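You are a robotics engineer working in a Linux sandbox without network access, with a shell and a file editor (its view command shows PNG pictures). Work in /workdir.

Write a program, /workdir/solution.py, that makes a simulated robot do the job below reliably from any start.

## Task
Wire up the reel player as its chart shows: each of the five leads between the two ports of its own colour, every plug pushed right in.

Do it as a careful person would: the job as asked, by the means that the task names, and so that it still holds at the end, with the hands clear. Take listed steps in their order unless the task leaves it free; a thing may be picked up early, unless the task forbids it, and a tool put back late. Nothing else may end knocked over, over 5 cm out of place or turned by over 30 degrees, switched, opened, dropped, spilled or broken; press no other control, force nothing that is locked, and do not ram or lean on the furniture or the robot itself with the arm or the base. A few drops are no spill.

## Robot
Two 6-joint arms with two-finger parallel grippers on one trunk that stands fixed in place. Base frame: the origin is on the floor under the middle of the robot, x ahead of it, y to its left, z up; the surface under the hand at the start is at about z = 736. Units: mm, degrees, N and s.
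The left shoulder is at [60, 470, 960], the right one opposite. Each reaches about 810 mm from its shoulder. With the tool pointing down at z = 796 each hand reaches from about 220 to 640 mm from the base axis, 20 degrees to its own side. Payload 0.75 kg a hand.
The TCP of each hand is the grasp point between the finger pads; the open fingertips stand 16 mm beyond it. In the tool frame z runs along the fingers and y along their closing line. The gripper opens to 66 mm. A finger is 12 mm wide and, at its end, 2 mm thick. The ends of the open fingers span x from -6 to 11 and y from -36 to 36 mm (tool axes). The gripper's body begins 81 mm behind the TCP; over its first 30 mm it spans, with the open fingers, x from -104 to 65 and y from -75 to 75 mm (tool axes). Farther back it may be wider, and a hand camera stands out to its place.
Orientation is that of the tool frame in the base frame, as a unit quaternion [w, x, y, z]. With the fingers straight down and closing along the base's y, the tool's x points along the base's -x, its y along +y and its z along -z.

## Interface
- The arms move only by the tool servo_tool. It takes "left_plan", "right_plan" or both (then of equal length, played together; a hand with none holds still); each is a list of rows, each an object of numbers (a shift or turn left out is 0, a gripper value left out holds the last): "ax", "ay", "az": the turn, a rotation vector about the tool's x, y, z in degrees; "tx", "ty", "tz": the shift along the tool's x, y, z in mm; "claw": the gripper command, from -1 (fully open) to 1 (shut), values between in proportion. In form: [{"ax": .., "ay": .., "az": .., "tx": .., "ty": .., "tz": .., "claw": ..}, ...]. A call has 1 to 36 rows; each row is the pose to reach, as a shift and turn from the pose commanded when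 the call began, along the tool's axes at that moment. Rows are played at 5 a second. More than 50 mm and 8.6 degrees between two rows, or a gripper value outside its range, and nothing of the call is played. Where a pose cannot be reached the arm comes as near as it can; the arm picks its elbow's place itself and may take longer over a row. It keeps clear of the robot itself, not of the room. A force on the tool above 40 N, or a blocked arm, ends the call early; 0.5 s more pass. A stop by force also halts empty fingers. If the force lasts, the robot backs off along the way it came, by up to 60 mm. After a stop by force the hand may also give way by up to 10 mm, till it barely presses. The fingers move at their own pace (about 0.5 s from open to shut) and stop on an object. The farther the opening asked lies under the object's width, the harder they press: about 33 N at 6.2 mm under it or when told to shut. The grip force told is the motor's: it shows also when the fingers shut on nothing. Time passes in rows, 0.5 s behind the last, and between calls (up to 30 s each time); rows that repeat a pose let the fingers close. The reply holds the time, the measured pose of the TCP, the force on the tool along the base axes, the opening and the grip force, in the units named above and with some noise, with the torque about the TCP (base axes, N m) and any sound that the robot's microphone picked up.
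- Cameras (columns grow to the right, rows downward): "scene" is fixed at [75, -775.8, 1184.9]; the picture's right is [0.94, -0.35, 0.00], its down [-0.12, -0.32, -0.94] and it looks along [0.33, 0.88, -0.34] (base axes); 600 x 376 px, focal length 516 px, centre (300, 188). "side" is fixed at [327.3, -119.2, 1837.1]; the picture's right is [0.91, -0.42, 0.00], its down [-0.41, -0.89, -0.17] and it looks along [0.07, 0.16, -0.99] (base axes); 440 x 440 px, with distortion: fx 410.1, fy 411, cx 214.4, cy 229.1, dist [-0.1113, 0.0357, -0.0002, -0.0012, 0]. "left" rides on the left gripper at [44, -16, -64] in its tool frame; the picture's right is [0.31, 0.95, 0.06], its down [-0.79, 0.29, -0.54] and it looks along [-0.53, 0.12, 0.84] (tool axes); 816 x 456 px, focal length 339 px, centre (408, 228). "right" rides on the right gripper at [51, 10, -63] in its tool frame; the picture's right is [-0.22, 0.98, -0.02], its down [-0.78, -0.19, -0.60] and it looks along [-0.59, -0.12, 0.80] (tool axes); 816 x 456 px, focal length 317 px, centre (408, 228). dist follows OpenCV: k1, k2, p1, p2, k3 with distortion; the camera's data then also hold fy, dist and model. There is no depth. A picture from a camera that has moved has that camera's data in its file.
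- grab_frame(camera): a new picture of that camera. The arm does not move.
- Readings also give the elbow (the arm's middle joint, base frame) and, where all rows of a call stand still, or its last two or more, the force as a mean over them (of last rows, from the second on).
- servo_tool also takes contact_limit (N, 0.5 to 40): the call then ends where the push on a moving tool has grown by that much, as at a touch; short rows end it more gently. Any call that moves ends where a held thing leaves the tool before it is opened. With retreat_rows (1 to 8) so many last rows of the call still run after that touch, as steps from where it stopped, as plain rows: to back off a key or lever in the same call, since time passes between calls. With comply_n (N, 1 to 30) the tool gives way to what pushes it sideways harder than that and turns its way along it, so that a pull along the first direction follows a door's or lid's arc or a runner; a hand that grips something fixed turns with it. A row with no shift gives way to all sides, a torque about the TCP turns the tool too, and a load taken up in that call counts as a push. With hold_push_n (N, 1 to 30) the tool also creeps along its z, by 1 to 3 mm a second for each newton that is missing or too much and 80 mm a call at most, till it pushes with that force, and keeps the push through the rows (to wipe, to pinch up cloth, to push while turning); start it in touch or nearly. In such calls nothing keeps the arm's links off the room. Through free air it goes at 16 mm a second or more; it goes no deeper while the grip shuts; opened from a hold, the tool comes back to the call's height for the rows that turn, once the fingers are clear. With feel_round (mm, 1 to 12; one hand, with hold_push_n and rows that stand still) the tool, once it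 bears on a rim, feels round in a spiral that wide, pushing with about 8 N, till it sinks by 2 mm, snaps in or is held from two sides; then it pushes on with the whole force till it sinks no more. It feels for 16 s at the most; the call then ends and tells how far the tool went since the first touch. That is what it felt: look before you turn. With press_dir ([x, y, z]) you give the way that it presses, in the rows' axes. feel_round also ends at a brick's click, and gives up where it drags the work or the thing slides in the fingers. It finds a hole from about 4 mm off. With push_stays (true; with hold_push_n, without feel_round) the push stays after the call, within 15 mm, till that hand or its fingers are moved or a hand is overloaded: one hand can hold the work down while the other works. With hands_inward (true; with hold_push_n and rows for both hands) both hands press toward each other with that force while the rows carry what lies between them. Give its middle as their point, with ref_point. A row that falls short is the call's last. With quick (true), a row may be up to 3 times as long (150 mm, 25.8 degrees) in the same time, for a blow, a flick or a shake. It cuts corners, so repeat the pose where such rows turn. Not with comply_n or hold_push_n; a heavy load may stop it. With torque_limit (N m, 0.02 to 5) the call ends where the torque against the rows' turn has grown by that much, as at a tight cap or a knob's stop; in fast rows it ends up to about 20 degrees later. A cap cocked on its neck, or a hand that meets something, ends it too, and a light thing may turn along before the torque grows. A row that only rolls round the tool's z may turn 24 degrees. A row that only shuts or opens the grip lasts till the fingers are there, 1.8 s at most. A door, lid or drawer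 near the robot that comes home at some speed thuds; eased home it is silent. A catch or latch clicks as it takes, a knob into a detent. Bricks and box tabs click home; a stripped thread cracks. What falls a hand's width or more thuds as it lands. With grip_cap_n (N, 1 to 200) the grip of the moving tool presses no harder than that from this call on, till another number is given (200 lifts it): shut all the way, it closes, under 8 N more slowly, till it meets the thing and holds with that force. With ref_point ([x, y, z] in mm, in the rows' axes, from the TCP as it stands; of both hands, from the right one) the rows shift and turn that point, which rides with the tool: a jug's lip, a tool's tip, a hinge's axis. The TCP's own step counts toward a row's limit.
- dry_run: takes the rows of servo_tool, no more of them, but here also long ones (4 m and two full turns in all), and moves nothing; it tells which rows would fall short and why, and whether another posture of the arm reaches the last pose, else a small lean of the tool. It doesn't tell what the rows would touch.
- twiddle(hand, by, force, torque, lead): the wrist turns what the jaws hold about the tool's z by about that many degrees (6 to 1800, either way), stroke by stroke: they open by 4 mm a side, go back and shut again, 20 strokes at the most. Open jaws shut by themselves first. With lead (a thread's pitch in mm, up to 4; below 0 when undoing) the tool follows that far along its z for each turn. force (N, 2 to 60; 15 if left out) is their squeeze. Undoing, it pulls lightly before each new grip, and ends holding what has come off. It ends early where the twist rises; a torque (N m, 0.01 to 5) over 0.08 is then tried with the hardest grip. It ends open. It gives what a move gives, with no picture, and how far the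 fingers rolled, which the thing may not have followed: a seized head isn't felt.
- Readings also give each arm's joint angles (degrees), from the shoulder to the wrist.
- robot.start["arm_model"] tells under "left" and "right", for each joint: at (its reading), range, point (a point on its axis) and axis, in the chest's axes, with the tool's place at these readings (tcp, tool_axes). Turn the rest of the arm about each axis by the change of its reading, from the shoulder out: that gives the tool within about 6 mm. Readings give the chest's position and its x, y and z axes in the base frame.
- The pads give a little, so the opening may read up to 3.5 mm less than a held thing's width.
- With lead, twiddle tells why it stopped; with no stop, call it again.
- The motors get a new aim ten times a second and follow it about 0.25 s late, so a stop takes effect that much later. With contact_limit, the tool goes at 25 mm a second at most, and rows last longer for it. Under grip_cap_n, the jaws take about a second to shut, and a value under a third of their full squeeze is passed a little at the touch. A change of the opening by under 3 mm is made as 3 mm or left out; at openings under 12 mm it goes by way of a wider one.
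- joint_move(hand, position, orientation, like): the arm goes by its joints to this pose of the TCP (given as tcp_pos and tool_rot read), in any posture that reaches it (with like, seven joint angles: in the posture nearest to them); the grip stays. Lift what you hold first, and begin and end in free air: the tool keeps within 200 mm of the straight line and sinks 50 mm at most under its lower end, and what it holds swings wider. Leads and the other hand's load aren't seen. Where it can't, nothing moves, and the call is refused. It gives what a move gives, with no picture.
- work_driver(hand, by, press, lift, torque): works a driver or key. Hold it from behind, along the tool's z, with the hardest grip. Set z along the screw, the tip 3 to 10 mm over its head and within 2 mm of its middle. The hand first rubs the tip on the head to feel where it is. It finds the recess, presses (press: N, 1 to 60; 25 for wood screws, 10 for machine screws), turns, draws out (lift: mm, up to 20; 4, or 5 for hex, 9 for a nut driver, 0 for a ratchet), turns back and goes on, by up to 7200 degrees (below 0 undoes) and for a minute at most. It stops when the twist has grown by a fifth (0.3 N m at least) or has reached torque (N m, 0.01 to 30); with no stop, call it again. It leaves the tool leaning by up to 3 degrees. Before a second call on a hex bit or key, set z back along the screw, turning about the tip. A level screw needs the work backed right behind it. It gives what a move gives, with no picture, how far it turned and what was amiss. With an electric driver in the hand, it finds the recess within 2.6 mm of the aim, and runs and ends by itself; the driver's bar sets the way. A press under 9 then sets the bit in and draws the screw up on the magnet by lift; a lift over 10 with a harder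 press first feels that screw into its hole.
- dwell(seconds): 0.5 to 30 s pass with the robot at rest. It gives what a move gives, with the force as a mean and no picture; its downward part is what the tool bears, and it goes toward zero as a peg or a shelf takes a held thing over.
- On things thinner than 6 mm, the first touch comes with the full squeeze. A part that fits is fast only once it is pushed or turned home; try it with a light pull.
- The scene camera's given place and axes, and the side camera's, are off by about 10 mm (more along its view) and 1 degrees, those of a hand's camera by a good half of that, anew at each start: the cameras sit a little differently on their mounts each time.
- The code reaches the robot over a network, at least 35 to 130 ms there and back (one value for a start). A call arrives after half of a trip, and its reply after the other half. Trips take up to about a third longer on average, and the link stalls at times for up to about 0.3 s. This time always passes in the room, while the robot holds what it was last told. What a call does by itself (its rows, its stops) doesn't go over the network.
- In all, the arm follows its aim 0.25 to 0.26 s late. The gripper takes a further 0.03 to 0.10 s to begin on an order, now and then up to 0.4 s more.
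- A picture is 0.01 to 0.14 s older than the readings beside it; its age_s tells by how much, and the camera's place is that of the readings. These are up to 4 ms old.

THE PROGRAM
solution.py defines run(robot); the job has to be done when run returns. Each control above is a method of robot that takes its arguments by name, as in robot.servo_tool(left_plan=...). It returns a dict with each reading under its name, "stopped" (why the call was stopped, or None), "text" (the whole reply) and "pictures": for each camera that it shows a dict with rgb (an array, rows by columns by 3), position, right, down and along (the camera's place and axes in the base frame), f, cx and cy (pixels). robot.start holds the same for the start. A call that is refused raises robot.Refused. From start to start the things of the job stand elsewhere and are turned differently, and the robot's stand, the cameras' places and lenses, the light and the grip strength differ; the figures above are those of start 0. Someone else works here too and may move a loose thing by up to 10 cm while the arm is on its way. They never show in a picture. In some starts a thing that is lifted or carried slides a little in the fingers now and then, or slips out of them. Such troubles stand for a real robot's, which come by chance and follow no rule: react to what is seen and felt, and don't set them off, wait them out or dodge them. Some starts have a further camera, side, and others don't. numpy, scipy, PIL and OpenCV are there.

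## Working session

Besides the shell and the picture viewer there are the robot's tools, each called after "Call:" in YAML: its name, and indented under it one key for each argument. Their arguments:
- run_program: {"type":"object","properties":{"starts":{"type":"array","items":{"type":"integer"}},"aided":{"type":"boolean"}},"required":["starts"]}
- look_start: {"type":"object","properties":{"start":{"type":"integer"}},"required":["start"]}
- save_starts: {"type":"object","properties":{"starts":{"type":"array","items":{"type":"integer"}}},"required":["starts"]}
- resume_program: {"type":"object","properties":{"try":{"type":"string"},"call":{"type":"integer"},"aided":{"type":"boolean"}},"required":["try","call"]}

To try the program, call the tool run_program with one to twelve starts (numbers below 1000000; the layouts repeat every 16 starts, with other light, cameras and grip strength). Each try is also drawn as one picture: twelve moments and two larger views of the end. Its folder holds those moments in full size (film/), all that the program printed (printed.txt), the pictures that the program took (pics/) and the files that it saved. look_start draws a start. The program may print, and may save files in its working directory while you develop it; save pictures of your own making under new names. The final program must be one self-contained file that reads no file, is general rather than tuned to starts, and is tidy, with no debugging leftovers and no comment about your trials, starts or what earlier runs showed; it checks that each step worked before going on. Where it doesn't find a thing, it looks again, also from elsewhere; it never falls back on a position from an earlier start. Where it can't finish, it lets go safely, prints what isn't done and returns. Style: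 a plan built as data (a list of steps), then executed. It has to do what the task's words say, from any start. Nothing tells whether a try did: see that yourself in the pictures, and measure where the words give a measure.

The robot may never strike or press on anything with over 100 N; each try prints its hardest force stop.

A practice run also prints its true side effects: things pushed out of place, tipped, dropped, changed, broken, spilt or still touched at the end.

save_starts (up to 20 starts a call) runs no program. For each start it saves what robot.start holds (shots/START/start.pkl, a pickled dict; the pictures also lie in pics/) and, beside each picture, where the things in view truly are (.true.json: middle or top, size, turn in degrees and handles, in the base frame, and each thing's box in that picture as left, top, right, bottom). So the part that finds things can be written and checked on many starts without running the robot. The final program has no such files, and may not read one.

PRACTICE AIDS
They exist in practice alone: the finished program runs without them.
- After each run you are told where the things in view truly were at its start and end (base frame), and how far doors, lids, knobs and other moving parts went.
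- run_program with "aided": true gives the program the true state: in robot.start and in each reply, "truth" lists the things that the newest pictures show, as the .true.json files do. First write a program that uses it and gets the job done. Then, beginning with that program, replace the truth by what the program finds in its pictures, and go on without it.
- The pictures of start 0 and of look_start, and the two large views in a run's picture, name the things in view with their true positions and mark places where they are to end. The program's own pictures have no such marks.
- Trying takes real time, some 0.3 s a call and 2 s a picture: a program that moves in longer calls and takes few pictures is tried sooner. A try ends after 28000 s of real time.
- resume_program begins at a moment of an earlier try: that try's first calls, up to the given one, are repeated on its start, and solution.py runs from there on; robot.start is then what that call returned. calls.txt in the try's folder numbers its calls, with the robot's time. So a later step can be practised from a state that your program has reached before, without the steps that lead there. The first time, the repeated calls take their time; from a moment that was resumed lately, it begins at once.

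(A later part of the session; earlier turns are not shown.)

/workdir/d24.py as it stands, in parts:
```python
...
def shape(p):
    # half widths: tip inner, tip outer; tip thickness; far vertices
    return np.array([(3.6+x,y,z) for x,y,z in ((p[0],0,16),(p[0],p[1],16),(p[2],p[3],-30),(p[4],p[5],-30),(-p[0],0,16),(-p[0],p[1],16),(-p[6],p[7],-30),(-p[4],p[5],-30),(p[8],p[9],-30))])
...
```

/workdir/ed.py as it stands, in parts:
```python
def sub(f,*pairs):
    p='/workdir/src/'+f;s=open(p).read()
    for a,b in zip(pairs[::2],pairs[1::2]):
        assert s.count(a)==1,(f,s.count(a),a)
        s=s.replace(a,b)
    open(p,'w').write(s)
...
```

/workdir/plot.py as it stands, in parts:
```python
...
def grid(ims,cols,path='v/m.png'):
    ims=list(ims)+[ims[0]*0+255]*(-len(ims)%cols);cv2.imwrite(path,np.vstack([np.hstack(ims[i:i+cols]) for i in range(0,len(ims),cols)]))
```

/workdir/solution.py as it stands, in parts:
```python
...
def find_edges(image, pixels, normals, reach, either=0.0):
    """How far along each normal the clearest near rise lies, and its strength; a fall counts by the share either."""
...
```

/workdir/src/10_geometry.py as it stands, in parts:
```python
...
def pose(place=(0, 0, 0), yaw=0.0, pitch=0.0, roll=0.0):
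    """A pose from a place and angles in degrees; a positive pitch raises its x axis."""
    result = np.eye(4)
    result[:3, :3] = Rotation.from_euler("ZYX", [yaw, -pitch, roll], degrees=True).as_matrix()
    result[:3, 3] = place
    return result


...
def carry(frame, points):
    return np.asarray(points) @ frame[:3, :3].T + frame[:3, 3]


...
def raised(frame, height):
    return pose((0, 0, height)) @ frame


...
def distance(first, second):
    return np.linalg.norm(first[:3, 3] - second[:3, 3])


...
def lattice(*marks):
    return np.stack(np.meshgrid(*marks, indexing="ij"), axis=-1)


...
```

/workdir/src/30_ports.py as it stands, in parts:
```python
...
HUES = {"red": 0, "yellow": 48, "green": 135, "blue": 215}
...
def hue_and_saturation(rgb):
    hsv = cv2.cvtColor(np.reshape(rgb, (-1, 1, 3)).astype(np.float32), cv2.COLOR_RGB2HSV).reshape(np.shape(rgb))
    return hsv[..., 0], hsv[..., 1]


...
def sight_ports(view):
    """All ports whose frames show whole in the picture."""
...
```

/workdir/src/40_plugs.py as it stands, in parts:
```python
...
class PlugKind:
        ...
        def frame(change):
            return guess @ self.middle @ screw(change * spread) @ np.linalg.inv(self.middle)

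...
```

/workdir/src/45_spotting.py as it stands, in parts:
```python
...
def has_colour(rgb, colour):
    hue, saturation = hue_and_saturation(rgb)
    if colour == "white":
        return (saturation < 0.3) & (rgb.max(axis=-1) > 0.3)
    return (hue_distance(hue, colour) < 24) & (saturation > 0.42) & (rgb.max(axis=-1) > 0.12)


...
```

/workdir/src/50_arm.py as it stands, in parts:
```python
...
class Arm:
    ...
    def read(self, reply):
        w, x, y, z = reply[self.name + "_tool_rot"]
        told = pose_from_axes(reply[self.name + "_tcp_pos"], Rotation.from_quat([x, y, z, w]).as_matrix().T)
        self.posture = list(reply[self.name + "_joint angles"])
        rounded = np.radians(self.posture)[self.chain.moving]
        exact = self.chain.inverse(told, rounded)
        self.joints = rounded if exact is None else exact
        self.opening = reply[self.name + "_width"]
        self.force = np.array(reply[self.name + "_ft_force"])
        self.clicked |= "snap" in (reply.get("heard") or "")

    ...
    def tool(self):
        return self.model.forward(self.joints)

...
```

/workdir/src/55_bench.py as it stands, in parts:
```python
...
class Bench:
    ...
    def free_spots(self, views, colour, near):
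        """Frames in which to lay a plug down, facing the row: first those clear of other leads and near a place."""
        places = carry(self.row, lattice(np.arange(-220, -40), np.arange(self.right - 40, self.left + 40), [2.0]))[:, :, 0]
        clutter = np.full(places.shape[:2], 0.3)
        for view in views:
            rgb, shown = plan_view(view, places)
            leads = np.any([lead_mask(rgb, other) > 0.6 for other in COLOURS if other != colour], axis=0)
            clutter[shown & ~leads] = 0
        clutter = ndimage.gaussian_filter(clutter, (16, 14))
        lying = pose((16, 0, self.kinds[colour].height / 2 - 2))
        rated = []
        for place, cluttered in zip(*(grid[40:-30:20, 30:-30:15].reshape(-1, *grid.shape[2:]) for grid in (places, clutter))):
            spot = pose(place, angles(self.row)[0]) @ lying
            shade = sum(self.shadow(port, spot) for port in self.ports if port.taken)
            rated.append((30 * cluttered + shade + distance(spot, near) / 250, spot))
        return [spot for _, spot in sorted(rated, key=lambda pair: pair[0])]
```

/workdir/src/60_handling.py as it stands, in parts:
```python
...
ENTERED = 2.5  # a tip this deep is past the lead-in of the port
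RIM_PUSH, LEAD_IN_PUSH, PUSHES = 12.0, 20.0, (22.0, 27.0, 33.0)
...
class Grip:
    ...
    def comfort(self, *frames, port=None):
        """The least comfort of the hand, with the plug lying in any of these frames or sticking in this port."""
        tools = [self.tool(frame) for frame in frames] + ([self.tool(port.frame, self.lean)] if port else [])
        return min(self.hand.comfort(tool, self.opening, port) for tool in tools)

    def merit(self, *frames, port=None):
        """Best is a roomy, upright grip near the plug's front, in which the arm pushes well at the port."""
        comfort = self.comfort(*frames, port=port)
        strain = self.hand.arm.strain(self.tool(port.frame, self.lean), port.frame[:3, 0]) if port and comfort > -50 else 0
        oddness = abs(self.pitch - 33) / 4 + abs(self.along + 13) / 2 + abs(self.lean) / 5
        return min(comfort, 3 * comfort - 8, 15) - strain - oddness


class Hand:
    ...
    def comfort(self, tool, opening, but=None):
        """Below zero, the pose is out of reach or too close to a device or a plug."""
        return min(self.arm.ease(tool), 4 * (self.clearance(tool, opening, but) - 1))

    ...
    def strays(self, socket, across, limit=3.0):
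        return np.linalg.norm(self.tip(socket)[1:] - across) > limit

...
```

```bash
cd /workdir && sed -n 1,75p src/10_geometry.py; cat src/20_pictures.py src/25_fingers.py src/30_ports.py
```

```text
import contextlib
import copy
import itertools
from dataclasses import dataclass, field

import cv2
import numpy as np
from scipy import ndimage
from scipy.optimize import least_squares
from scipy.spatial import ConvexHull
from scipy.spatial.transform import Rotation

# ---------------------------------------------------------------- geometry
# Poses are 4 x 4 matrices in millimetres; joint angles are in radians.


def pose(place=(0, 0, 0), yaw=0.0, pitch=0.0, roll=0.0):
    """A pose from a place and angles in degrees; a positive pitch raises its x axis."""
    result = np.eye(4)
    result[:3, :3] = Rotation.from_euler("ZYX", [yaw, -pitch, roll], degrees=True).as_matrix()
    result[:3, 3] = place
    return result


def angles(frame):
    """Yaw, pitch and roll of a pose, as pose() takes them."""
    return Rotation.from_matrix(frame[:3, :3]).as_euler("ZYX", degrees=True) * [1, -1, 1]


FINGERS_DOWN = np.diag([-1.0, 1.0, -1.0, 1.0])


def tool_pose(place, yaw=0.0, pitch=0.0, roll=0.0):
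    """The tool with its fingers down; a positive pitch points them ahead."""
    return pose(place, yaw, pitch, roll) @ FINGERS_DOWN


def screw(step):
    """The pose made of a shift and a rotation vector."""
    result = np.eye(4)
    result[:3, :3] = cv2.Rodrigues(np.array(step[3:], float))[0]
    result[:3, 3] = step[:3]
    return result


def unscrew(frame):
    return np.r_[frame[:3, 3], Rotation.from_matrix(frame[:3, :3]).as_rotvec()]


def between(first, second):
    """The second pose, seen from the first."""
    return np.linalg.solve(first, second)


def carry(frame, points):
    return np.asarray(points) @ frame[:3, :3].T + frame[:3, 3]


def within(frame, points):
    return (np.asarray(points) - frame[:3, 3]) @ frame[:3, :3]


def raised(frame, height):
    return pose((0, 0, height)) @ frame


def level(frame):
    return pose(frame[:3, 3], angles(frame)[0])


def distance(first, second):
    return np.linalg.norm(first[:3, 3] - second[:3, 3])


def unit(vectors):
# ---------------------------------------------------------------- pictures


def told_camera(picture):
    return pose_from_axes(picture["position"], [picture["right"], picture["down"], picture["along"]])


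class View:
    """A picture of a hand camera, with the arm's joints and opening at that moment."""

    def __init__(self, arm, picture):
        self.arm, self.opening = arm, arm.opening
        self.rgb = np.asarray(picture["rgb"])
        self.focal = picture["f"]
        self.centre = np.array([picture["cx"], picture["cy"]]) - 0.5
        exact = arm.chain.inverse(told_camera(picture) @ np.linalg.inv(arm.told_mount), arm.joints)
        self.joints = arm.joints if exact is None else exact

    @property
    def tool(self):
        return self.arm.model.forward(self.joints)

    @property
    def camera(self):
        return self.tool @ self.arm.mount

    def pixels(self, points):
        """Where points, given in the camera's own frame, lie in the picture."""
        return self.centre + self.focal * points[..., :2] / np.maximum(points[..., 2:], 1.0)

    def rays(self, pixels):
        return unit(np.insert((pixels - self.centre) / self.focal, 2, 1.0, axis=-1))

    def shows(self, pixels, margin=3):
        return np.all((pixels > margin) & (pixels < np.array(self.rgb.shape[1::-1]) - 1 - margin), axis=-1)


def blurred(image, width):
    return cv2.GaussianBlur(image.astype(np.float32), (0, 0), width)


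def sample(image, pixels):
    if image.ndim == 3:
        return np.stack([sample(image[..., k], pixels) for k in range(image.shape[2])], axis=-1)
    return ndimage.map_coordinates(image, [pixels[..., 1], pixels[..., 0]], np.float32, order=1, mode="nearest")


def outline(corners, spacing=3.0):
    """Points along the convex hull of pixels: their shares of each corner, and their outward normals."""
    hull = cv2.convexHull(corners.astype(np.float32), returnPoints=False).ravel()
    sides = corners[np.roll(hull, -1)] - corners[hull]
    ends = np.r_[0, np.cumsum(np.linalg.norm(sides, axis=1) + 1e-9)]
    count = int(np.clip(ends[-1] / spacing, 8, 400))
    marks = (np.arange(count) + 0.5) * ends[-1] / count
    side = np.searchsorted(ends, marks) - 1
    part = ((marks - ends[side]) / np.diff(ends)[side])[:, None]
    pick = np.eye(len(corners))
    return (1 - part) * pick[hull[side]] + part * pick[np.roll(hull, -1)[side]], unit(sides[side, ::-1] * [1, -1])


def find_edges(image, pixels, normals, reach, either=0.0):
    """How far along each normal the clearest near rise lies, and its strength; a fall counts by the share either."""
    marks = np.arange(-reach - 1, reach + 1.1, 0.5)
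    profile = sample(image, pixels[:, None] + marks[:, None] * normals[:, None])
    rise = profile[:, 2:] - profile[:, :-2]
    rise = np.maximum(rise, -either * rise)
    before, middle, after = rise[:, :-2], rise[:, 1:-1], rise[:, 2:]
    marks = marks[2:-2]
    peaks = np.where((middle >= before) & (middle > after), np.maximum(middle, 0), 0)
    best = np.arange(len(pixels)), np.argmax(peaks * np.exp(-(marks / reach) ** 2), axis=1)
    bend = np.minimum(before - 2 * middle + after, -1e-6)[best]
    return marks[best[1]] + np.clip(0.25 * (before - after)[best] / bend, -0.25, 0.25), peaks[best]
# ---------------------------------------------------------------- the fingers in the picture

FINGER_MIDDLE, FINGER_END, FINGER_HALF_WIDTH = 3.6, 16.0, 5.0
FINGER = np.array([*itertools.product((FINGER_HALF_WIDTH, -FINGER_HALF_WIDTH), (0, 1.6), [FINGER_END]),
                   (14.4, 5.1, -30), (13.9, 22.3, -30), (-13.9, 22.3, -30), (-21.1, 4.4, -30)]) + [FINGER_MIDDLE, 0, 0]
FINGER_FACES = np.unique(ConvexHull(FINGER).equations.round(3), axis=0)
FINGER_FACES = FINGER_FACES[FINGER_FACES[:, 2] > -0.9]  # left open toward the hand


def fingers(opening):
    """The corners of both fingers' ends in the tool frame."""
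    return [(FINGER + [0, opening / 2, 0]) * [1, side, 1] for side in (1, -1)]


def behind_fingers(view, points, margin=0.0):
    """Which points, given in the tool frame, the fingers hide from the camera."""
    hidden = np.zeros(points.shape[:-1], bool)
    for side in (1, -1):
        eye, far = ((place * [1, side, 1] - [0, view.opening / 2, 0]) @ FINGER_FACES[:, :3].T
                    + FINGER_FACES[:, 3] - margin for place in (view.arm.mount[:3, 3], points))
        crossing = eye / (eye - far + 1e-9)
        hidden |= np.where(far < eye, crossing, 0).max(axis=-1) < np.where(far >= eye, crossing, 1).min(axis=-1)
    return hidden


def finger_outlines(view, mount):
    points, normals = [], []
    for finger in fingers(view.opening):
        shares, outward = outline(view.pixels(within(mount, finger)))
        along = shares @ FINGER
        near_tip = (along[:, 1] < 9) & (along[:, 2] > -15)
        points.append(shares[near_tip] @ finger)
        normals.append(outward[near_tip])
    return np.vstack(points), np.vstack(normals)


def locate_camera(views, told_mount):
    """The camera's pose on the tool, from the dark fingers at several openings; None if they don't fit."""
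    greys = [blurred(view.rgb.mean(axis=2), 0.7) for view in views]
    shifts = np.array(list(itertools.product(np.arange(-15, 16, 1.5), np.arange(-15, 16, 1.5), np.arange(-27, 28, 3))))
    contrast = 0
    for view, grey in zip(views, greys):
        points, normals = finger_outlines(view, told_mount)
        pixels = view.pixels(within(told_mount, points[::3]) - shifts[:, None])
        soft = blurred(np.clip(grey, 40, 110), 2.0)
        contrast += (sample(soft, pixels + 4 * normals[::3]) - sample(soft, pixels - 4 * normals[::3])).mean(axis=1)
    change = np.r_[shifts[contrast.argmax()], 0, 0, 0]
    for reach, turn in ((12, 1e-4), (8, 1e-4), (6, 1e-3), (4, 0.01), (2, 0.01), (2, 0.01)):
        mount, seen = told_mount @ screw(change), []
        for view, grey in zip(views, greys):
            points, normals = finger_outlines(view, mount)
            pixels = view.pixels(within(mount, points))
            shift, strength = find_edges(grey, pixels, normals, reach)
            seen.append(np.c_[points, normals, pixels + shift[:, None] * normals][strength > 10])
        points, normals, edges = np.split(np.vstack(seen), [3, 5], axis=1)

        def misfit(change):
            pixels = views[0].pixels(within(told_mount @ screw(change), points))
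            gaps = ((pixels - edges) * normals).sum(axis=1)
            return np.r_[softened(gaps, reach / 4), change / [10, 10, 15, turn, turn, turn]]

        fit = least_squares(misfit, change, x_scale="jac")
        change = fit.x
    fitting = np.sum(abs(fit.fun) < 0.5)
    return told_mount @ screw(change) if fitting > max(60 * len(views), 0.8 * len(edges)) else None
# ---------------------------------------------------------------- ports

COLOURS = ("white", "yellow", "blue", "green", "red")
HUES = {"red": 0, "yellow": 48, "green": 135, "blue": 215}
WINDOW = np.array([25.0, 17.1])  # the dark panel inside a port's coloured frame
WINDOW_CORNERS = np.array([(-1, 1), (1, 1), (1, -1), (-1, -1)]) / 2
PORT_PITCH, PORT_HEIGHT = 44.0, 38.5  # all sizes are nominal; the pitch of the ports on the player tells their scale


def hue_and_saturation(rgb):
    hsv = cv2.cvtColor(np.reshape(rgb, (-1, 1, 3)).astype(np.float32), cv2.COLOR_RGB2HSV).reshape(np.shape(rgb))
    return hsv[..., 0], hsv[..., 1]


def hue_distance(hue, colour):
    return abs((hue - HUES[colour] + 180) % 360 - 180)


def name_colour(rgb):
    hue, saturation = hue_and_saturation(rgb)
    return "white" if saturation < 0.33 else min(HUES, key=lambda colour: hue_distance(hue, colour))


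def colour_cast(views):
    """A camera's tint, taken from the grey table that fills the part of its pictures before the fingers."""
    tint = np.median(np.vstack([view.rgb[:140:4, ::4].reshape(-1, 3) for view in views]), axis=0)
    return (tint / tint.mean()).astype(np.float32)


def window_corners(frame, size):
    return carry(frame, np.insert(WINDOW_CORNERS * size, 0, 0, axis=1))


def dark_quadrangles(bright):
    for level in np.geomspace(16, 150, 14):
        contours, tree = cv2.findContours((bright > level).astype(np.uint8), cv2.RETR_CCOMP, cv2.CHAIN_APPROX_SIMPLE)
        for contour, links in zip(contours, tree[0] if contours else ()):
            if links[3] >= 0 and (area := cv2.contourArea(contour)) > 120:
                corners = cv2.approxPolyDP(cv2.convexHull(contour), 0.16 * np.sqrt(area), True)
                if len(corners) == 4 and 0.88 < area / cv2.contourArea(corners) < 1.25:
                    yield corners[:, 0].astype(float)


def sharpen_quadrangle(bright, corners, reaches=(2.5, 1.5)):
    """The corners moved onto the straight edges round a dark panel, or None where there are no such edges."""
    for reach in reaches:
        lines = []
        for first, second in zip(corners, np.roll(corners, -1, axis=0)):
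            parts = np.linspace(0.15, 0.85, 15)
            normal = unit((second - first)[::-1] * [1, -1])
            normal *= np.sign(normal @ (first - corners.mean(axis=0)))
            shift, strength = find_edges(bright, first + np.outer(parts, second - first), np.tile(normal, (15, 1)), reach)
            line = np.polyfit(parts, shift, 1)
            if strength.min() < 2 or np.std(np.polyval(line, parts) - shift) > 0.45:
                return None
            lines.append(np.cross([*(first + line[1] * normal), 1], [*(second + line.sum() * normal), 1]))
        crossings = np.cross(np.roll(lines, 1, axis=0), lines)
        corners = crossings[:, :2] / crossings[:, 2:]
    return corners


@dataclass
class Sighting:
    """A port in one picture."""
    view: View
    corners: np.ndarray
    colour: str
    place: np.ndarray


def place_window(view, corners):
    """Orders the corners and finds where an upright window that looks like this would stand."""
    camera = view.camera
    rays = view.rays(corners) @ camera[:3, :3].T
    if np.linalg.det(rays[:3]) > 0:
        corners, rays = corners[::-1], rays[::-1]
    for turn in range(4):
        across = np.cross(np.eye(3), np.roll(rays, turn, axis=0)[:, None])
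        system = np.concatenate([across, across[:, :, :2] * WINDOW_CORNERS[:, :1, None]], axis=2).reshape(12, 5)
        target = -(across[:, :, 2] * WINDOW_CORNERS[:, 1:] * WINDOW[1]).ravel()
        solution = np.linalg.lstsq(system, target, rcond=None)[0]
        width = np.linalg.norm(solution[3:]) / WINDOW[0]
        ahead = solution[:3] @ rays[0] > 40 and solution[4] > abs(solution[3])
        if ahead and 0.7 < width < 1.4 and np.linalg.norm(system @ solution - target) < 4:
            return np.roll(corners, turn, axis=0), camera[:3, 3] + solution[:3] / np.sqrt(width)
    return None, None


def sight_ports(view):
    """All ports whose frames show whole in the picture."""
    bright = blurred(view.rgb.max(axis=2), 0.7)
    sightings = []
    for corners in dark_quadrangles(bright):
        if any(np.linalg.norm(corners.mean(axis=0) - known.corners.mean(axis=0)) < 8 for known in sightings):
            continue
        corners = sharpen_quadrangle(bright, corners)
        if corners is None or not view.shows(corners).all():
            continue
        corners, place = place_window(view, corners)
        if corners is None or abs(place[2] - 775) > 60:
            continue
        spokes = (corners + np.roll(corners, 1, axis=0)) / 2 - corners.mean(axis=0)
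        frame = sample(view.rgb, corners.mean(axis=0) + 1.11 * spokes).mean(axis=0)
        sightings.append(Sighting(view, corners, name_colour(frame / view.arm.tint), place))
    return sightings
```

```bash
cd /workdir && cat src/35_calibration.py src/40_plugs.py src/45_spotting.py
```

```text
# ---------------------------------------------------------------- calibration of the arms on the ports

CORRECTION_SPREAD = np.repeat([np.radians(1), np.radians(3), 0.5, np.radians(0.2), 2.0, np.radians(0.4)], 3)


@dataclass(eq=False)
class Port:
    """A socket. Its frame lies in its mouth, with x pointing in and z up."""
    colour: str
    frame: np.ndarray
    sightings: list = field(default_factory=list)
    taken: bool = False  # a plug sticks in it
    pressed: bool = False  # that plug has clicked, or has stood several firm pushes
    pushes: int = 0  # how often that plug has been pushed
    snags: int = 0  # how often another lead has come up with its plug
    awkward: bool = False  # its plug could not be taken where it lies


def gather_ports(sightings):
    """The two places of each colour at which most sightings agree, from left to right."""
    ports = []
    for colour in COLOURS:
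        left = [sighting for sighting in sightings if sighting.colour == colour]
        for _ in range(2):
            places = np.reshape([sighting.place for sighting in left], (-1, 3))
            gaps = np.linalg.norm(places[:, None] - places, axis=2)
            gaps = gaps[np.exp(-(gaps / 30) ** 2).sum(axis=1).argmax()] if left else gaps
            if np.sum(gaps < 55) >= 3:
                agreeing = list(itertools.compress(left, gaps < 55))
                ports.append(Port(colour, pose(np.median(places[gaps < 55], axis=0)), agreeing))
                left = list(itertools.compress(left, gaps > 100))
    return sorted(ports, key=lambda port: -port.frame[1, 3])


def calibrate(arms, ports):
    """Fits the arms' corrections and the ports' frames to all sightings; tells whether they agree."""
    sightings = [sighting for port in ports for sighting in port.sightings]
    port_of = np.repeat(np.arange(len(ports)), [len(port.sightings) for port in ports])
    arm_of = np.array([arms.index(sighting.view.arm) for sighting in sightings])
    joints = np.array([sighting.view.joints for sighting in sightings])
    focal = np.array([sighting.view.focal for sighting in sightings])[:, None, None]
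    seen = np.array([sighting.corners - sighting.view.centre for sighting in sightings])

    def unpack(values):
        return values[:36].reshape(2, 18) * CORRECTION_SPREAD, values[39:].reshape(-1, 3), values[36], values[37:39]

    def errors(values):
        corrections, places, yaw, size = unpack(values)
        cameras = np.zeros((len(sightings), 4, 4))
        for k, arm in enumerate(arms):
            cameras[arm_of == k] = arm.chain.corrected(corrections[k]).forward(joints[arm_of == k]) @ arm.mount
        corners = places[port_of, None] + window_corners(pose(yaw=yaw), size)
        corners = (corners - cameras[:, None, :3, 3]) @ cameras[:, :3, :3]
        return focal * corners[..., :2] / corners[..., 2:] - seen

    def misfit(values, tolerance):
        _, places, yaw, _ = unpack(values)
        error = errors(values)
        shift = error.mean(axis=1, keepdims=True)
        out_of_line = within(pose(places.mean(axis=0), yaw), places)[:, ::2]
        measured = np.r_[shift.ravel() / 0.3, (error - shift).ravel() / 0.5, out_of_line.ravel() / 0.1]
        return np.r_[softened(measured, tolerance), values[:36]]

    values = np.concatenate([arm.correction / CORRECTION_SPREAD for arm in arms]
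                            + [angles(ports[0].frame)[:1], WINDOW] + [port.frame[:3, 3] for port in ports])
    for tolerance in (100, 20, 1.5):
        values = least_squares(misfit, values, args=[tolerance], x_scale="jac", ftol=1e-5, max_nfev=40).x
    shifts = np.linalg.norm(errors(values).mean(axis=1), axis=1)
    dbg('misfit', np.array([np.median(shifts[port_of == k]) for k in range(len(ports))]), abs(values[:36]).max()) #DBG
    if any(np.median(shifts[port_of == k]) > 4 for k in range(len(ports))):
        return False
    corrections, places, yaw, _ = unpack(values)
    for arm, correction in zip(arms, corrections):
        arm.correction, arm.model = correction, arm.chain.corrected(correction)
    for port, place in zip(ports, places):
        port.frame = pose(place, yaw)
    return True


def refined_frame(port, sightings, scale):
    """A port's frame as near sightings show it."""
    def misfit(shift):
        corners = window_corners(port.frame @ pose(shift), WINDOW * scale)
        error = np.array([seen.view.pixels(within(seen.view.camera, corners)) - seen.corners for seen in sightings])
        common = error.mean(axis=1, keepdims=True)
        return np.r_[softened(np.r_[common.ravel() / 0.3, (error - common).ravel() / 0.6], 3), shift / 1.0]

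    return port.frame @ pose(least_squares(misfit, np.zeros(3)).x)


def frame_behind_plug(port, views, images, scale):
    """A port's frame from the top and the sides of its window, in pictures that are bright where they have its colour."""
    corners, shift = window_corners(pose(), WINDOW * scale), np.zeros(3)
    points = np.vstack([np.linspace(corners[k - 1], corners[k], 16)[2:-2] for k in range(3)])

    def pixels(points):
        return np.array([view.pixels(within(view.camera, carry(port.frame, points))) for view in views])

    def misfit(shift):
        gaps = ((pixels(points + shift) - seen) * normals).sum(axis=2)
        return np.r_[softened(np.clip(strength / 5, 0, 1) * gaps, reach / 4).ravel(), shift]

    sides = np.diff(pixels(np.roll(corners, 1, axis=0)), axis=1)
    normals = np.repeat(unit(sides[..., ::-1] * [-1, 1]), 12, axis=1)
    for reach, inward in ((12, 3), (4, 0), (2, 0)):
        starts = pixels(points + shift) - inward * normals
        found, strength = np.moveaxis([find_edges(*edges, reach) for edges in zip(images, starts, normals)], 1, 0)
        seen = starts + found[..., None] * normals
        shift = least_squares(misfit, shift).x
    return port.frame @ pose(shift)
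# ---------------------------------------------------------------- plugs
# A plug's frame lies in the front face of its body, with x along the metal tip. Pushed home, it is the port's frame.

# Sides of the body; its length, width and height; the boot's length and diameters; the tip's length, width and height.
SOUND_PLUG = (6, (26.7, 11.8, 11.8), (12.2, 8.25, 5.85), (13.0, 3.25, 3.25))
PLUG_SIZES = {
    "white": SOUND_PLUG,
    "yellow": (4, (28.8, 20.1, 11.0), (9.7, 7.8, 5.85), (8.7, 14.0, 4.5)),
    "blue": (4, (28.7, 16.2, 9.45), (9.7, 7.6, 5.9), (8.7, 12.0, 4.5)),
    "green": (8, (26.6, 12.1, 12.1), (12.2, 8.2, 5.8), (8.8, 5.0, 5.0)),
    "red": SOUND_PLUG,
}
CHROMA = {"red": (1, -0.6, -0.4), "yellow": (0.4, 0.6, -1), "green": (-0.6, 1, -0.4), "blue": (-1, 0, 1)}
DEGREES = np.repeat([1, np.pi / 180], 3)
SCATTER = np.vstack([np.zeros(6), np.random.default_rng(0).normal(size=(3000, 6))])


def polygon(sides, width):
    turns = (np.arange(sides) + 0.5) * 2 * np.pi / sides
    return np.c_[np.sin(turns), np.cos(turns)] * width / 2


def rectangle(width, height, rounding):
    return polygon(12, 2 * rounding) + np.sign(polygon(12, 1)) * [width / 2 - rounding, height / 2 - rounding]


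def solid(*sections):
    """The corners of a convex part, from pairs of a place along x and the section there."""
    return np.vstack([np.insert(section, 0, x, axis=1) for x, section in sections])


def bevelled(length, section, bevel):
    end = section * (1 - bevel / section.max(axis=0))
    return solid((-length, end), (bevel - length, section), (-bevel, section), (0, end))


def inside(corners, pixels, margin):
    faces = ConvexHull(corners, qhull_options="QJ").equations
    return (pixels @ faces[:, :2].T + faces[:, 2]).max(axis=1) < margin


def warmth(rgb):
    return np.log(rgb + 0.02) @ np.float32([0.5, 0.5, -1])


def paleness(rgb):
    """The white lead is both lighter and warmer than the table."""
    return np.log(rgb.mean(axis=-1) + 0.02) + 2.5 * warmth(rgb)


def other_lead(view, pixels, colour):
    """Which pixels have the strong colour of another lead. White turns brownish in the shade."""
    rgb = sample(view.rgb, pixels) / view.arm.tint
    hue, saturation = hue_and_saturation(rgb)
    alike = np.any([hue_distance(hue, other) < 22 for other in HUES if other != colour], axis=0)
    return alike & (saturation > (0.7 if colour == "white" else 0.55)) & (rgb.max(axis=-1) > 30)


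@dataclass
class Match:
    """A plug's pose, the share of its visible outline that the pictures bear out, and the share that is visible."""
    frame: np.ndarray
    support: float = 0.0
    visible: float = 0.0


class PlugKind:
    """The plugs of one lead: body, boot, first bit of cable and metal tip."""

    def __init__(self, colour, scale):
        sides, (length, width, height), (boot, thick, thin), (tip, tip_width, tip_height) = PLUG_SIZES[colour]
        if sides == 4:
            body, blade = bevelled(length, rectangle(width, height, 1.2), 0.7), rectangle(tip_width, tip_height, 0.3)
            metal = solid((0, blade), (tip, blade))
        else:
            body, pin = bevelled(length, polygon(sides, width), 0.4), polygon(12, tip_width)
            metal = solid((0, pin), (tip - 0.7, pin), (tip, 0.7 * pin))
        self.parts = [scale * part for part in (
            body, solid((-length, polygon(16, thick)), (-length - boot, polygon(16, thin))),
            solid((-length - boot, polygon(12, 4.2)), (-length - boot - 10, polygon(12, 4.2))), metal)]
        self.colour, self.round, self.tip = colour, sides > 4, tip * scale
        self.length, self.width, self.height = np.ptp(self.parts[0], axis=0)
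        self.middle, self.section = pose((-self.length / 2, 0, 0)), polygon(sides, self.width)

    def believes(self, match):
        return match.visible > 0.4 and match.support > (0.64 if self.colour == "white" else 0.7)

    def rolled(self, frame, roll):
        """The frame of a plug on the table, tipped over one of its long edges."""
        return raised(frame, np.ptp(carry(pose(roll=roll), self.parts[0])[:, 2]) / 2 - self.height / 2) @ pose(roll=roll)

    def covered(self, view, held):
        """Whether another lead lies over a plug that has this frame in the tool's."""
        along, across = np.linspace(2 - self.length, -3, 16), np.linspace(-0.3, 0.3, 5) * self.width
        top = carry(held, lattice(along, across, [0.45 * self.height]))
        pixels = view.pixels(within(view.arm.mount, top))
        rgb = sample(view.rgb, pixels) / view.arm.tint
        pale = hue_and_saturation(rgb)[1] < {"white": 0, "yellow": 0.5}.get(self.colour, 0.25)
        white = pale & (warmth(rgb / 150) > 0) & (rgb.max(axis=-1) > 30)
        return np.mean((white | other_lead(view, pixels, self.colour)) & ~behind_fingers(view, top)) > 0.12

    def edge_image(self, view):
        """The picture in a form that rises on the way out of such a plug."""
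        rgb = blurred(view.rgb, 0.8) / view.arm.tint
        if self.colour == "white":
            return -rgb.mean(axis=2) * (1 + 2 * np.clip(warmth(rgb / 150), -0.05, 0.1))
        return -rgb @ np.float32(CHROMA[self.colour])

    def creases(self, eye):
        """Points on the edges between those faces of the body that are turned to the eye, and their directions."""
        front, back = solid((0, self.section)), solid((-self.length, self.section))
        middles = (front + np.roll(front, 1, axis=0)) / 2
        facing = (unit(eye - middles) * unit(middles)).sum(axis=1) > 0.2
        end = back if eye[0] < 0 else front
        edges = np.vstack([np.c_[front, back][facing & np.roll(facing, -1)], np.c_[end, np.roll(end, 1, axis=0)][facing]])
        return edges.reshape(-1, 2, 3)

    def outline(self, view, in_tool):
        """The visible points of the edges in the plug's frame, their normals in the picture,
        how far each may as well be a fall as a rise, and the share of the points that is visible."""
        in_camera = between(view.arm.mount, in_tool)
        corners = [view.pixels(carry(in_camera, part)) for part in self.parts]
        white, found = self.colour == "white", []

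        def add(points, normals, either, part):
            pixels = view.pixels(carry(in_camera, points))
            covered = np.any([inside(corners[other], pixels, 1) for other in {0, 1, 2} - {part}], axis=0)
            found.append(np.c_[points, normals, np.full(len(points), either)][~covered])

        for part in (0, 1, 3) if white else (0, 1):
            shares, normals = outline(corners[part], 2.0)
            add(shares @ self.parts[part], -normals if part == 3 else normals, 0.5 * white, part)
        for edge in self.creases(within(in_camera, (0, 0, 0))) if white else ():
            along = np.subtract(*view.pixels(carry(in_camera, edge)))
            points = np.linspace(*edge, 3 + int(min(np.linalg.norm(along), 200) / 6))[1:-1]
            add(points, np.tile(unit(along[::-1] * [1, -1]), (len(points), 1)), 1.0, 0)
        found = np.vstack(found)
        places = carry(in_camera, found[:, :3])
        pixels = view.pixels(places)
        seen = (view.shows(pixels) & ~behind_fingers(view, carry(view.arm.mount, 0.95 * places))
                & ~other_lead(view, pixels - found[:, 3:5], self.colour))
        return found[seen, :3], found[seen, 3:5], found[seen, 5], seen.sum() / max(len(seen), 1)

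    def fit(self, views, guess, spread, held=False):
        """The plug near the guess, which may be off by about spread (mm, degrees); if held, in the tool's frame."""
        images = [self.edge_image(view) for view in views]
        tools = [np.eye(4) if held else view.tool for view in views]
        middles = [between(tool @ view.arm.mount, guess @ self.middle) for view, tool in zip(views, tools)]
        spread = spread * DEGREES

        def frame(change):
            return guess @ self.middle @ screw(change * spread) @ np.linalg.inv(self.middle)

        def project(k, points, changes):
            steps = np.atleast_2d(changes) * spread
            turned = within(self.middle, points) @ Rotation.from_rotvec(-steps[:, 3:]).as_matrix()
            return views[k].pixels(carry(middles[k], turned + steps[:, None, :3]))

        def outlines(change):
            return [self.outline(view, between(tool, frame(change))) for view, tool in zip(views, tools)]

        def search(change, width, gap):
            changes, contrasts = change + width * SCATTER, [np.zeros((len(SCATTER), 1))]
            for k, (points, normals, either, _) in enumerate(outlines(change)):
                few = slice(0, None, 1 + len(points) // 50)
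                pixels, step = project(k, points[few], changes), gap * normals[few]
                rise = np.tanh((sample(images[k], pixels + step) - sample(images[k], pixels - step)) / 30)
                contrasts.append(np.maximum(rise, -either[few] * rise))
            return changes[np.argmax(np.hstack(contrasts).mean(axis=1) - 0.003 * (changes ** 2).sum(axis=1))]

        def refine(change):
            for reach in (5, 3, 2, 2):
                found, edges = outlines(change), []
                for k, (points, normals, either, _) in enumerate(found):
                    pixels = project(k, points, change)[0]
                    shift, strength = find_edges(images[k], pixels, normals, reach, either[:, None])
                    edges.append((k, points, normals, pixels + shift[:, None] * normals, strength))
                strength = np.concatenate([edge[-1] for edge in edges])
                if len(strength) < 12:
                    return Match(guess)
                weights = np.clip((strength - 3) / 5, 0, 1)

                def gaps(change):
                    return np.concatenate([((project(k, points, change)[0] - seen) * normals).sum(axis=1)
                                           for k, points, normals, seen, _ in edges])

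                def misfit(change):
                    return np.r_[softened(weights * gaps(change), reach / 3), change]

                change = least_squares(misfit, change, max_nfev=8).x
            support = np.mean(weights * np.exp(-gaps(change) ** 2))
            return Match(frame(change), support, max(visible for *_, visible in found))

        starts = np.zeros(6), search(search(np.zeros(6), 1.0, 4.0), 0.35, 2.0)
        return max(map(refine, starts), key=lambda match: match.support)
# ---------------------------------------------------------------- spotting loose plugs

BODY = np.array([-18.0, 0, 0])  # the middle of a plug's body and boot


def plan_view(view, places):
    """The colours that a picture shows at these places, with the table near 1, and where it shows them at all."""
    in_camera = within(view.camera, places)
    pixels = view.pixels(in_camera)
    shown = view.shows(pixels) & (in_camera[..., 2] > 20) & ~behind_fingers(view, within(view.tool, places), 0.5)
    rgb = sample(blurred(view.rgb, 0.7), pixels) / view.arm.tint
    return rgb / (np.percentile(rgb[shown], 65) + 1 if shown.any() else 1), shown


def has_colour(rgb, colour):
    hue, saturation = hue_and_saturation(rgb)
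    if colour == "white":
        return (saturation < 0.3) & (rgb.max(axis=-1) > 0.3)
    return (hue_distance(hue, colour) < 24) & (saturation > 0.42) & (rgb.max(axis=-1) > 0.12)


def lead_mask(rgb, colour):
    """From 0 to 1: where a plan view of 1 mm shows a lead of this colour."""
    if colour != "white":
        return np.float32(has_colour(rgb, colour))
    pale = np.where(hue_and_saturation(rgb)[1] < 0.3, paleness(blurred(rgb, 0.7)), -0.1)
    disc = cv2.getStructuringElement(cv2.MORPH_ELLIPSE, (21, 21))
    return np.tanh(cv2.morphologyEx(pale, cv2.MORPH_TOPHAT, disc) / 0.15) * has_colour(rgb, colour)


def likeness(kind, rgb, shown):
    """For each cell of a plan view of 1 mm: how much it looks like a plug's front, and the plug's yaw."""
    mask = blurred(lead_mask(rgb, kind.colour) * shown, 0.8)
    bright = blurred(np.log(rgb.max(axis=2) + 0.1), 0.8)
    cells = np.argwhere(ndimage.maximum_filter(ndimage.minimum_filter(mask, 5), 9) > 0.4)
    half, body, boot = kind.width / 2, np.linspace(3 - kind.length, -2, 4), [-kind.length - 7, -kind.length - 12]
    yaws, values = np.arange(0, 360, 8), []
    for yaw in yaws:
        def probe(image, along, across):
            steps = np.rint(np.array(list(itertools.product(along, across))) @ pose(yaw=-yaw)[:2, :2]).astype(int)
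            return image[tuple(np.clip(cells[:, None] + steps, 0, np.array(shown.shape) - 1).T)].mean(axis=0)

        value = (0.7 * probe(mask, body, [2.5 - half, 0, half - 2.5]) + 0.3 * probe(mask, boot, [0])
                 - 0.6 * probe(mask, body, [-half - 4, half + 4]) - 0.4 * probe(mask, boot, [-7, 7])
                 - 0.5 * probe(mask, [7, 11], [-1, 1]))
        if kind.colour == "white":
            pin = np.minimum(probe(bright, [8, 11], [-5, 5]), probe(bright, body, [0])) - probe(bright, [8, 11], [0])
            value *= 0.5 + 0.5 * np.tanh(pin / 0.2)
        values.append(value)
    score, heading = np.zeros((2, *shown.shape))
    score[tuple(cells.T)], heading[tuple(cells.T)] = np.max(values, axis=0), yaws[np.argmax(values, axis=0)]
    return score, heading


def filled(view, kind, frame):
    """The share of a plug's body that has the lead's colour in the picture."""
    points = carry(frame, list(itertools.product(np.linspace(2 - kind.length, -2, 12), (-3, 0, 3), [1])))
    pixels = view.pixels(within(view.camera, points))
    seen = ~behind_fingers(view, within(view.tool, points)) & ~other_lead(view, pixels, kind.colour)
    return np.sum(seen & has_colour(sample(view.rgb, pixels) / view.arm.tint / 150, kind.colour)) / max(seen.sum(), 12)


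def distinct(matches):
    """The best of each heap of matches that lie on the same plug, the best first."""
    kept = []
    for match in sorted(matches, key=lambda match: -match.support * (2 + match.visible)):
        if all(np.linalg.norm(carry(match.frame, BODY) - carry(other.frame, BODY)) > 20 for other in kept):
            kept.append(match)
    return kept


def without_other_leads(rgb, colour):
    """A plan view in which the leads of the other strong colours are painted over with what lies beside them."""
    strong = hue_and_saturation(rgb)[1] > 0.55
    others = ndimage.binary_dilation(strong & np.any([has_colour(rgb, other) for other in HUES if other != colour], axis=0))
    return rgb[tuple(ndimage.distance_transform_edt(others, return_distances=False, return_indices=True))]


def guess_plugs(view, kind, places):
    """Frames in which plugs may lie, by the plan view of these places."""
    rgb, shown = plan_view(view, places)
    score, yaws = likeness(kind, without_other_leads(rgb, kind.colour), shown)
    for _ in range(10 if kind.colour == "white" else 6):
        cell = np.unravel_index(score.argmax(), score.shape)
        if score[cell] > 0.35:
            yield pose(places[cell], yaws[cell])
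        score[np.linalg.norm(places - places[cell], axis=2) < 10] = 0


def spot_plugs(view, kind, table, centre, reach, known):
    """The plugs of one kind that lie on the table within reach of the centre, or still lie in known frames."""
    grid = np.moveaxis(np.mgrid[-reach:reach, -reach:reach], 0, -1) + centre[:2]
    matches = []
    for guess in [*known, *guess_plugs(view, kind, np.insert(grid, 2, table + kind.height / 2, axis=2))]:
        match = kind.fit([view], guess, (2.5, 1.5, 1.5, 8, 2, 4))
        fresh = all(distance(guess @ kind.middle, other.frame @ kind.middle) > 18 for other in matches)
        if fresh and match.visible > 0.2 and not kind.round and not kind.believes(match):
            tipped = [kind.fit([view], kind.rolled(guess, roll), (2.5, 2.5, 1.5, 8, 3, 15)) for roll in (-40, 40, 85)]
            match = max(match, *tipped, key=lambda rival: rival.support + 0.08 * (rival is match))
        if match.visible > 0.4 and match.support > 0.55 and filled(view, kind, match.frame) > 0.6:
            matches.append(match)
    return distinct(matches)


def trace_cable(view, kind, frame):
    """Places on the cable behind a plug where the fingers would meet nothing else: how far along it each one is,
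    and the frame that the plug would have if the cable ran straight on from there."""
    corner, step = np.array([-170, -120]), pose((-10, 0, 0))
    places = carry(frame, lattice(np.arange(corner[0], 60), np.arange(corner[1], 120), [2 - kind.height / 2]))
    rgb, shown = plan_view(view, places[:, :, 0])
    own = blurred(lead_mask(rgb, kind.colour) * shown, 1.5)
    leads = np.float32(np.any([lead_mask(rgb, colour) > 0.6 for colour in COLOURS], axis=0))
    ways = [(0.0, [pose((-kind.length - 6, 0, 0))])]
    for _ in range(9):
        ways = [(score - (turn / 50) ** 2, way + [way[-1] @ pose(yaw=turn) @ step])
                for score, way in ways for turn in range(-30, 31, 6)]
        colours = sample(own, np.array([way[-1][:2, 3] - corner for _, way in ways])[:, ::-1])
        ways = sorted(((score + colour, way) for colour, (score, way) in zip(colours, ways)), key=lambda pair: -pair[0])[:30]
    for count, place in enumerate(ways[0][1]):
        middle, beside = (carry(place, lattice(range(-6, 5), across, [0]))[..., 1::-1] - corner[::-1]
                          for across in ([0], np.r_[-12:-5, 6:13]))
        if sample(own, middle).mean() > 0.4 and sample(leads, beside).mean() < 0.08:
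            along = kind.length + 6 + 10 * count
            yield -along, frame @ place @ pose((along, 0, 0))
```

```bash
cd /workdir && cat build.py && head -14 solution.py && awk 'length>120{print FILENAME": "$0}' src/*.py | grep -v DBG
```

```text
"""build.py -> clean solution.py; build.py dev [extra...] -> with #DBG lines and logging"""
import glob,sys,re
def source(debug=True):
    s='\n\n'.join(open(f).read().rstrip('\n')+'\n' for f in sorted(glob.glob('/workdir/src/*.py')))
    return s if debug else ''.join(l for l in s.splitlines(True) if '#DBG' not in l)
if __name__=='__main__':
    a=sys.argv[1:]
    open('/workdir/solution.py','w').write(source(bool(a))+''.join('\n\n'+open(f'/workdir/dev/{x}.py').read() for x in (['rec']+[x for x in a if x!='dev'] if a else [])))
import contextlib
import copy
import itertools
from dataclasses import dataclass, field

import cv2
import numpy as np
from scipy import ndimage
from scipy.optimize import least_squares
from scipy.spatial import ConvexHull
from scipy.spatial.transform import Rotation

# ---------------------------------------------------------------- geometry
# Poses are 4 x 4 matrices in millimetres; joint angles are in radians.
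src/30_ports.py:             shift, strength = find_edges(bright, first + np.outer(parts, second - first), np.tile(normal, (15, 1)), reach)
src/35_calibration.py:     """A port's frame from the top and the sides of its window, in pictures that are bright where they have its colour."""
src/40_plugs.py:         return raised(frame, np.ptp(carry(pose(roll=roll), self.parts[0])[:, 2]) / 2 - self.height / 2) @ pose(roll=roll)
src/40_plugs.py:         edges = np.vstack([np.c_[front, back][facing & np.roll(facing, -1)], np.c_[end, np.roll(end, 1, axis=0)][facing]])
src/45_spotting.py:     others = ndimage.binary_dilation(strong & np.any([has_colour(rgb, other) for other in HUES if other != colour], axis=0))
src/45_spotting.py:         ways = sorted(((score + colour, way) for colour, (score, way) in zip(colours, ways)), key=lambda pair: -pair[0])[:30]
src/55_bench.py:         places = carry(self.row, lattice(np.arange(-220, -40), np.arange(self.right - 40, self.left + 40), [2.0]))[:, :, 0]
src/55_bench.py:         for place, cluttered in zip(*(grid[40:-30:20, 30:-30:15].reshape(-1, *grid.shape[2:]) for grid in (places, clutter))):
src/60_handling.py:         strain = self.hand.arm.strain(self.tool(port.frame, self.lean), port.frame[:3, 0]) if port and comfort > -50 else 0
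src/60_handling.py:         return views, [seen for view in views for seen in sight_ports(view) if distance(pose(seen.place), port.frame) < 15]
src/60_handling.py:         while depth < ENTERED and self.push < (RIM_PUSH if depth < 1 else LEAD_IN_PUSH) and not self.strays(socket, across):
src/70_job.py: END_LOOKOUTS = ((-115, 0, 90, 0, 25, 0), (-125, 15, 105, 20, 30, 10), (-120, 20, 95, 35, 30, -10), (-140, 35, 110, 25, 25, 0))
```

```bash
cd /workdir && cat > e.py <<'E'
from ed import *
sub('10_geometry.py','import contextlib\n','''"""Wires up the reel player: each of the five leads goes between the two ports of its own colour.

The hand cameras are first located on the fingers, and the arms are calibrated on the ports. Then each plug is found,
picked up, seen in the fingers and pushed into its port till it clicks. Pictures from close by tell whether it is right
in. The plan, a list of steps, stands at the end of this file.
"""

import contextlib
''')
sub('30_ports.py','''            shift, strength = find_edges(bright, first + np.outer(parts, second - first), np.tile(normal, (15, 1)), reach)
''','''            points = first + np.outer(parts, second - first)
            shift, strength = find_edges(bright, points, np.tile(normal, (len(points), 1)), reach)
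''','abs(place[2] - 775) > 60','abs(place[2] - TABLE_HEIGHT - PORT_HEIGHT) > 60',
'''PORT_PITCH, PORT_HEIGHT = 44.0''','''TABLE_HEIGHT = 736.0  # roughly; the ports tell it exactly
PORT_PITCH, PORT_HEIGHT = 44.0''')
sub('35_calibration.py','''A port's frame from the top and the sides of its window, in pictures that are bright where they have its colour.''',
'''A port's frame from the top and the sides of its window, in images that are bright where its colour is.''')
sub('40_plugs.py','''        return raised(frame, np.ptp(carry(pose(roll=roll), self.parts[0])[:, 2]) / 2 - self.height / 2) @ pose(roll=roll)
''','''        height = np.ptp(carry(pose(roll=roll), self.parts[0])[:, 2])
        return raised(frame, (height - self.height) / 2) @ pose(roll=roll)
''','''        edges = np.vstack([np.c_[front, back][facing & np.roll(facing, -1)], np.c_[end, np.roll(end, 1, axis=0)][facing]])
        return edges.reshape(-1, 2, 3)
''','''        lengthwise, across = np.c_[front, back], np.c_[end, np.roll(end, 1, axis=0)]
        return np.vstack([lengthwise[facing & np.roll(facing, -1)], across[facing]]).reshape(-1, 2, 3)
''')
sub('45_spotting.py','''    strong = hue_and_saturation(rgb)[1] > 0.55
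    others = ndimage.binary_dilation(strong & np.any([has_colour(rgb, other) for other in HUES if other != colour], axis=0))
''','''    alike = np.any([has_colour(rgb, other) for other in HUES if other != colour], axis=0)
    others = ndimage.binary_dilation(alike & (hue_and_saturation(rgb)[1] > 0.55))
''','''        ways = sorted(((score + colour, way) for colour, (score, way) in zip(colours, ways)), key=lambda pair: -pair[0])[:30]
''','''        ways = [(score + colour, way) for colour, (score, way) in zip(colours, ways)]
        ways = sorted(ways, key=lambda pair: -pair[0])[:30]
''')
sub('55_bench.py','''        places = carry(self.row, lattice(np.arange(-220, -40), np.arange(self.right - 40, self.left + 40), [2.0]))[:, :, 0]
''','''        along = np.arange(self.right - 40, self.left + 40)
        places = carry(self.row, lattice(np.arange(-220, -40), along, [2.0]))[:, :, 0]
''','''        rated = []
        for place, cluttered in zip(*(grid[40:-30:20, 30:-30:15].reshape(-1, *grid.shape[2:]) for grid in (places, clutter))):
''','''        some, rated = np.s_[40:-30:20, 30:-30:15], []
        for place, cluttered in zip(places[some].reshape(-1, 3), clutter[some].ravel()):
''')
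sub('60_handling.py','''        comfort = self.comfort(*frames, port=port)
        strain = self.hand.arm.strain(self.tool(port.frame, self.lean), port.frame[:3, 0]) if port and comfort > -50 else 0
''','''        comfort, strain = self.comfort(*frames, port=port), 0
        if port and comfort > -50:
            strain = self.hand.arm.strain(self.tool(port.frame, self.lean), port.frame[:3, 0])
''','''        return views, [seen for view in views for seen in sight_ports(view) if distance(pose(seen.place), port.frame) < 15]
''','''        sightings = [seen for view in views for seen in sight_ports(view)]
        return views, [seen for seen in sightings if distance(pose(seen.place), port.frame) < 15]
''','''        while depth < ENTERED and self.push < (RIM_PUSH if depth < 1 else LEAD_IN_PUSH) and not self.strays(socket, across):
''','''        while (depth < ENTERED and self.push < (RIM_PUSH if depth < 1 else LEAD_IN_PUSH)
               and not self.strays(socket, across)):
''')
sub('50_arm.py','''reply[self.name + "_ft_force"])''','''reply[self.name + "_ft_force"]) #DBG''')
sub('70_job.py','END_LOOKOUTS = ((-115','END_LOOKOUTS = (\n    (-115')
E
python3 e.py && python3 build.py && python3 names.py solution.py && python3 build.py dev && python3 -c "import ast;ast.parse(open('solution.py').read())"
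```

```text
undefined set()
unused {'run'}
attrs set only set()
long []
```

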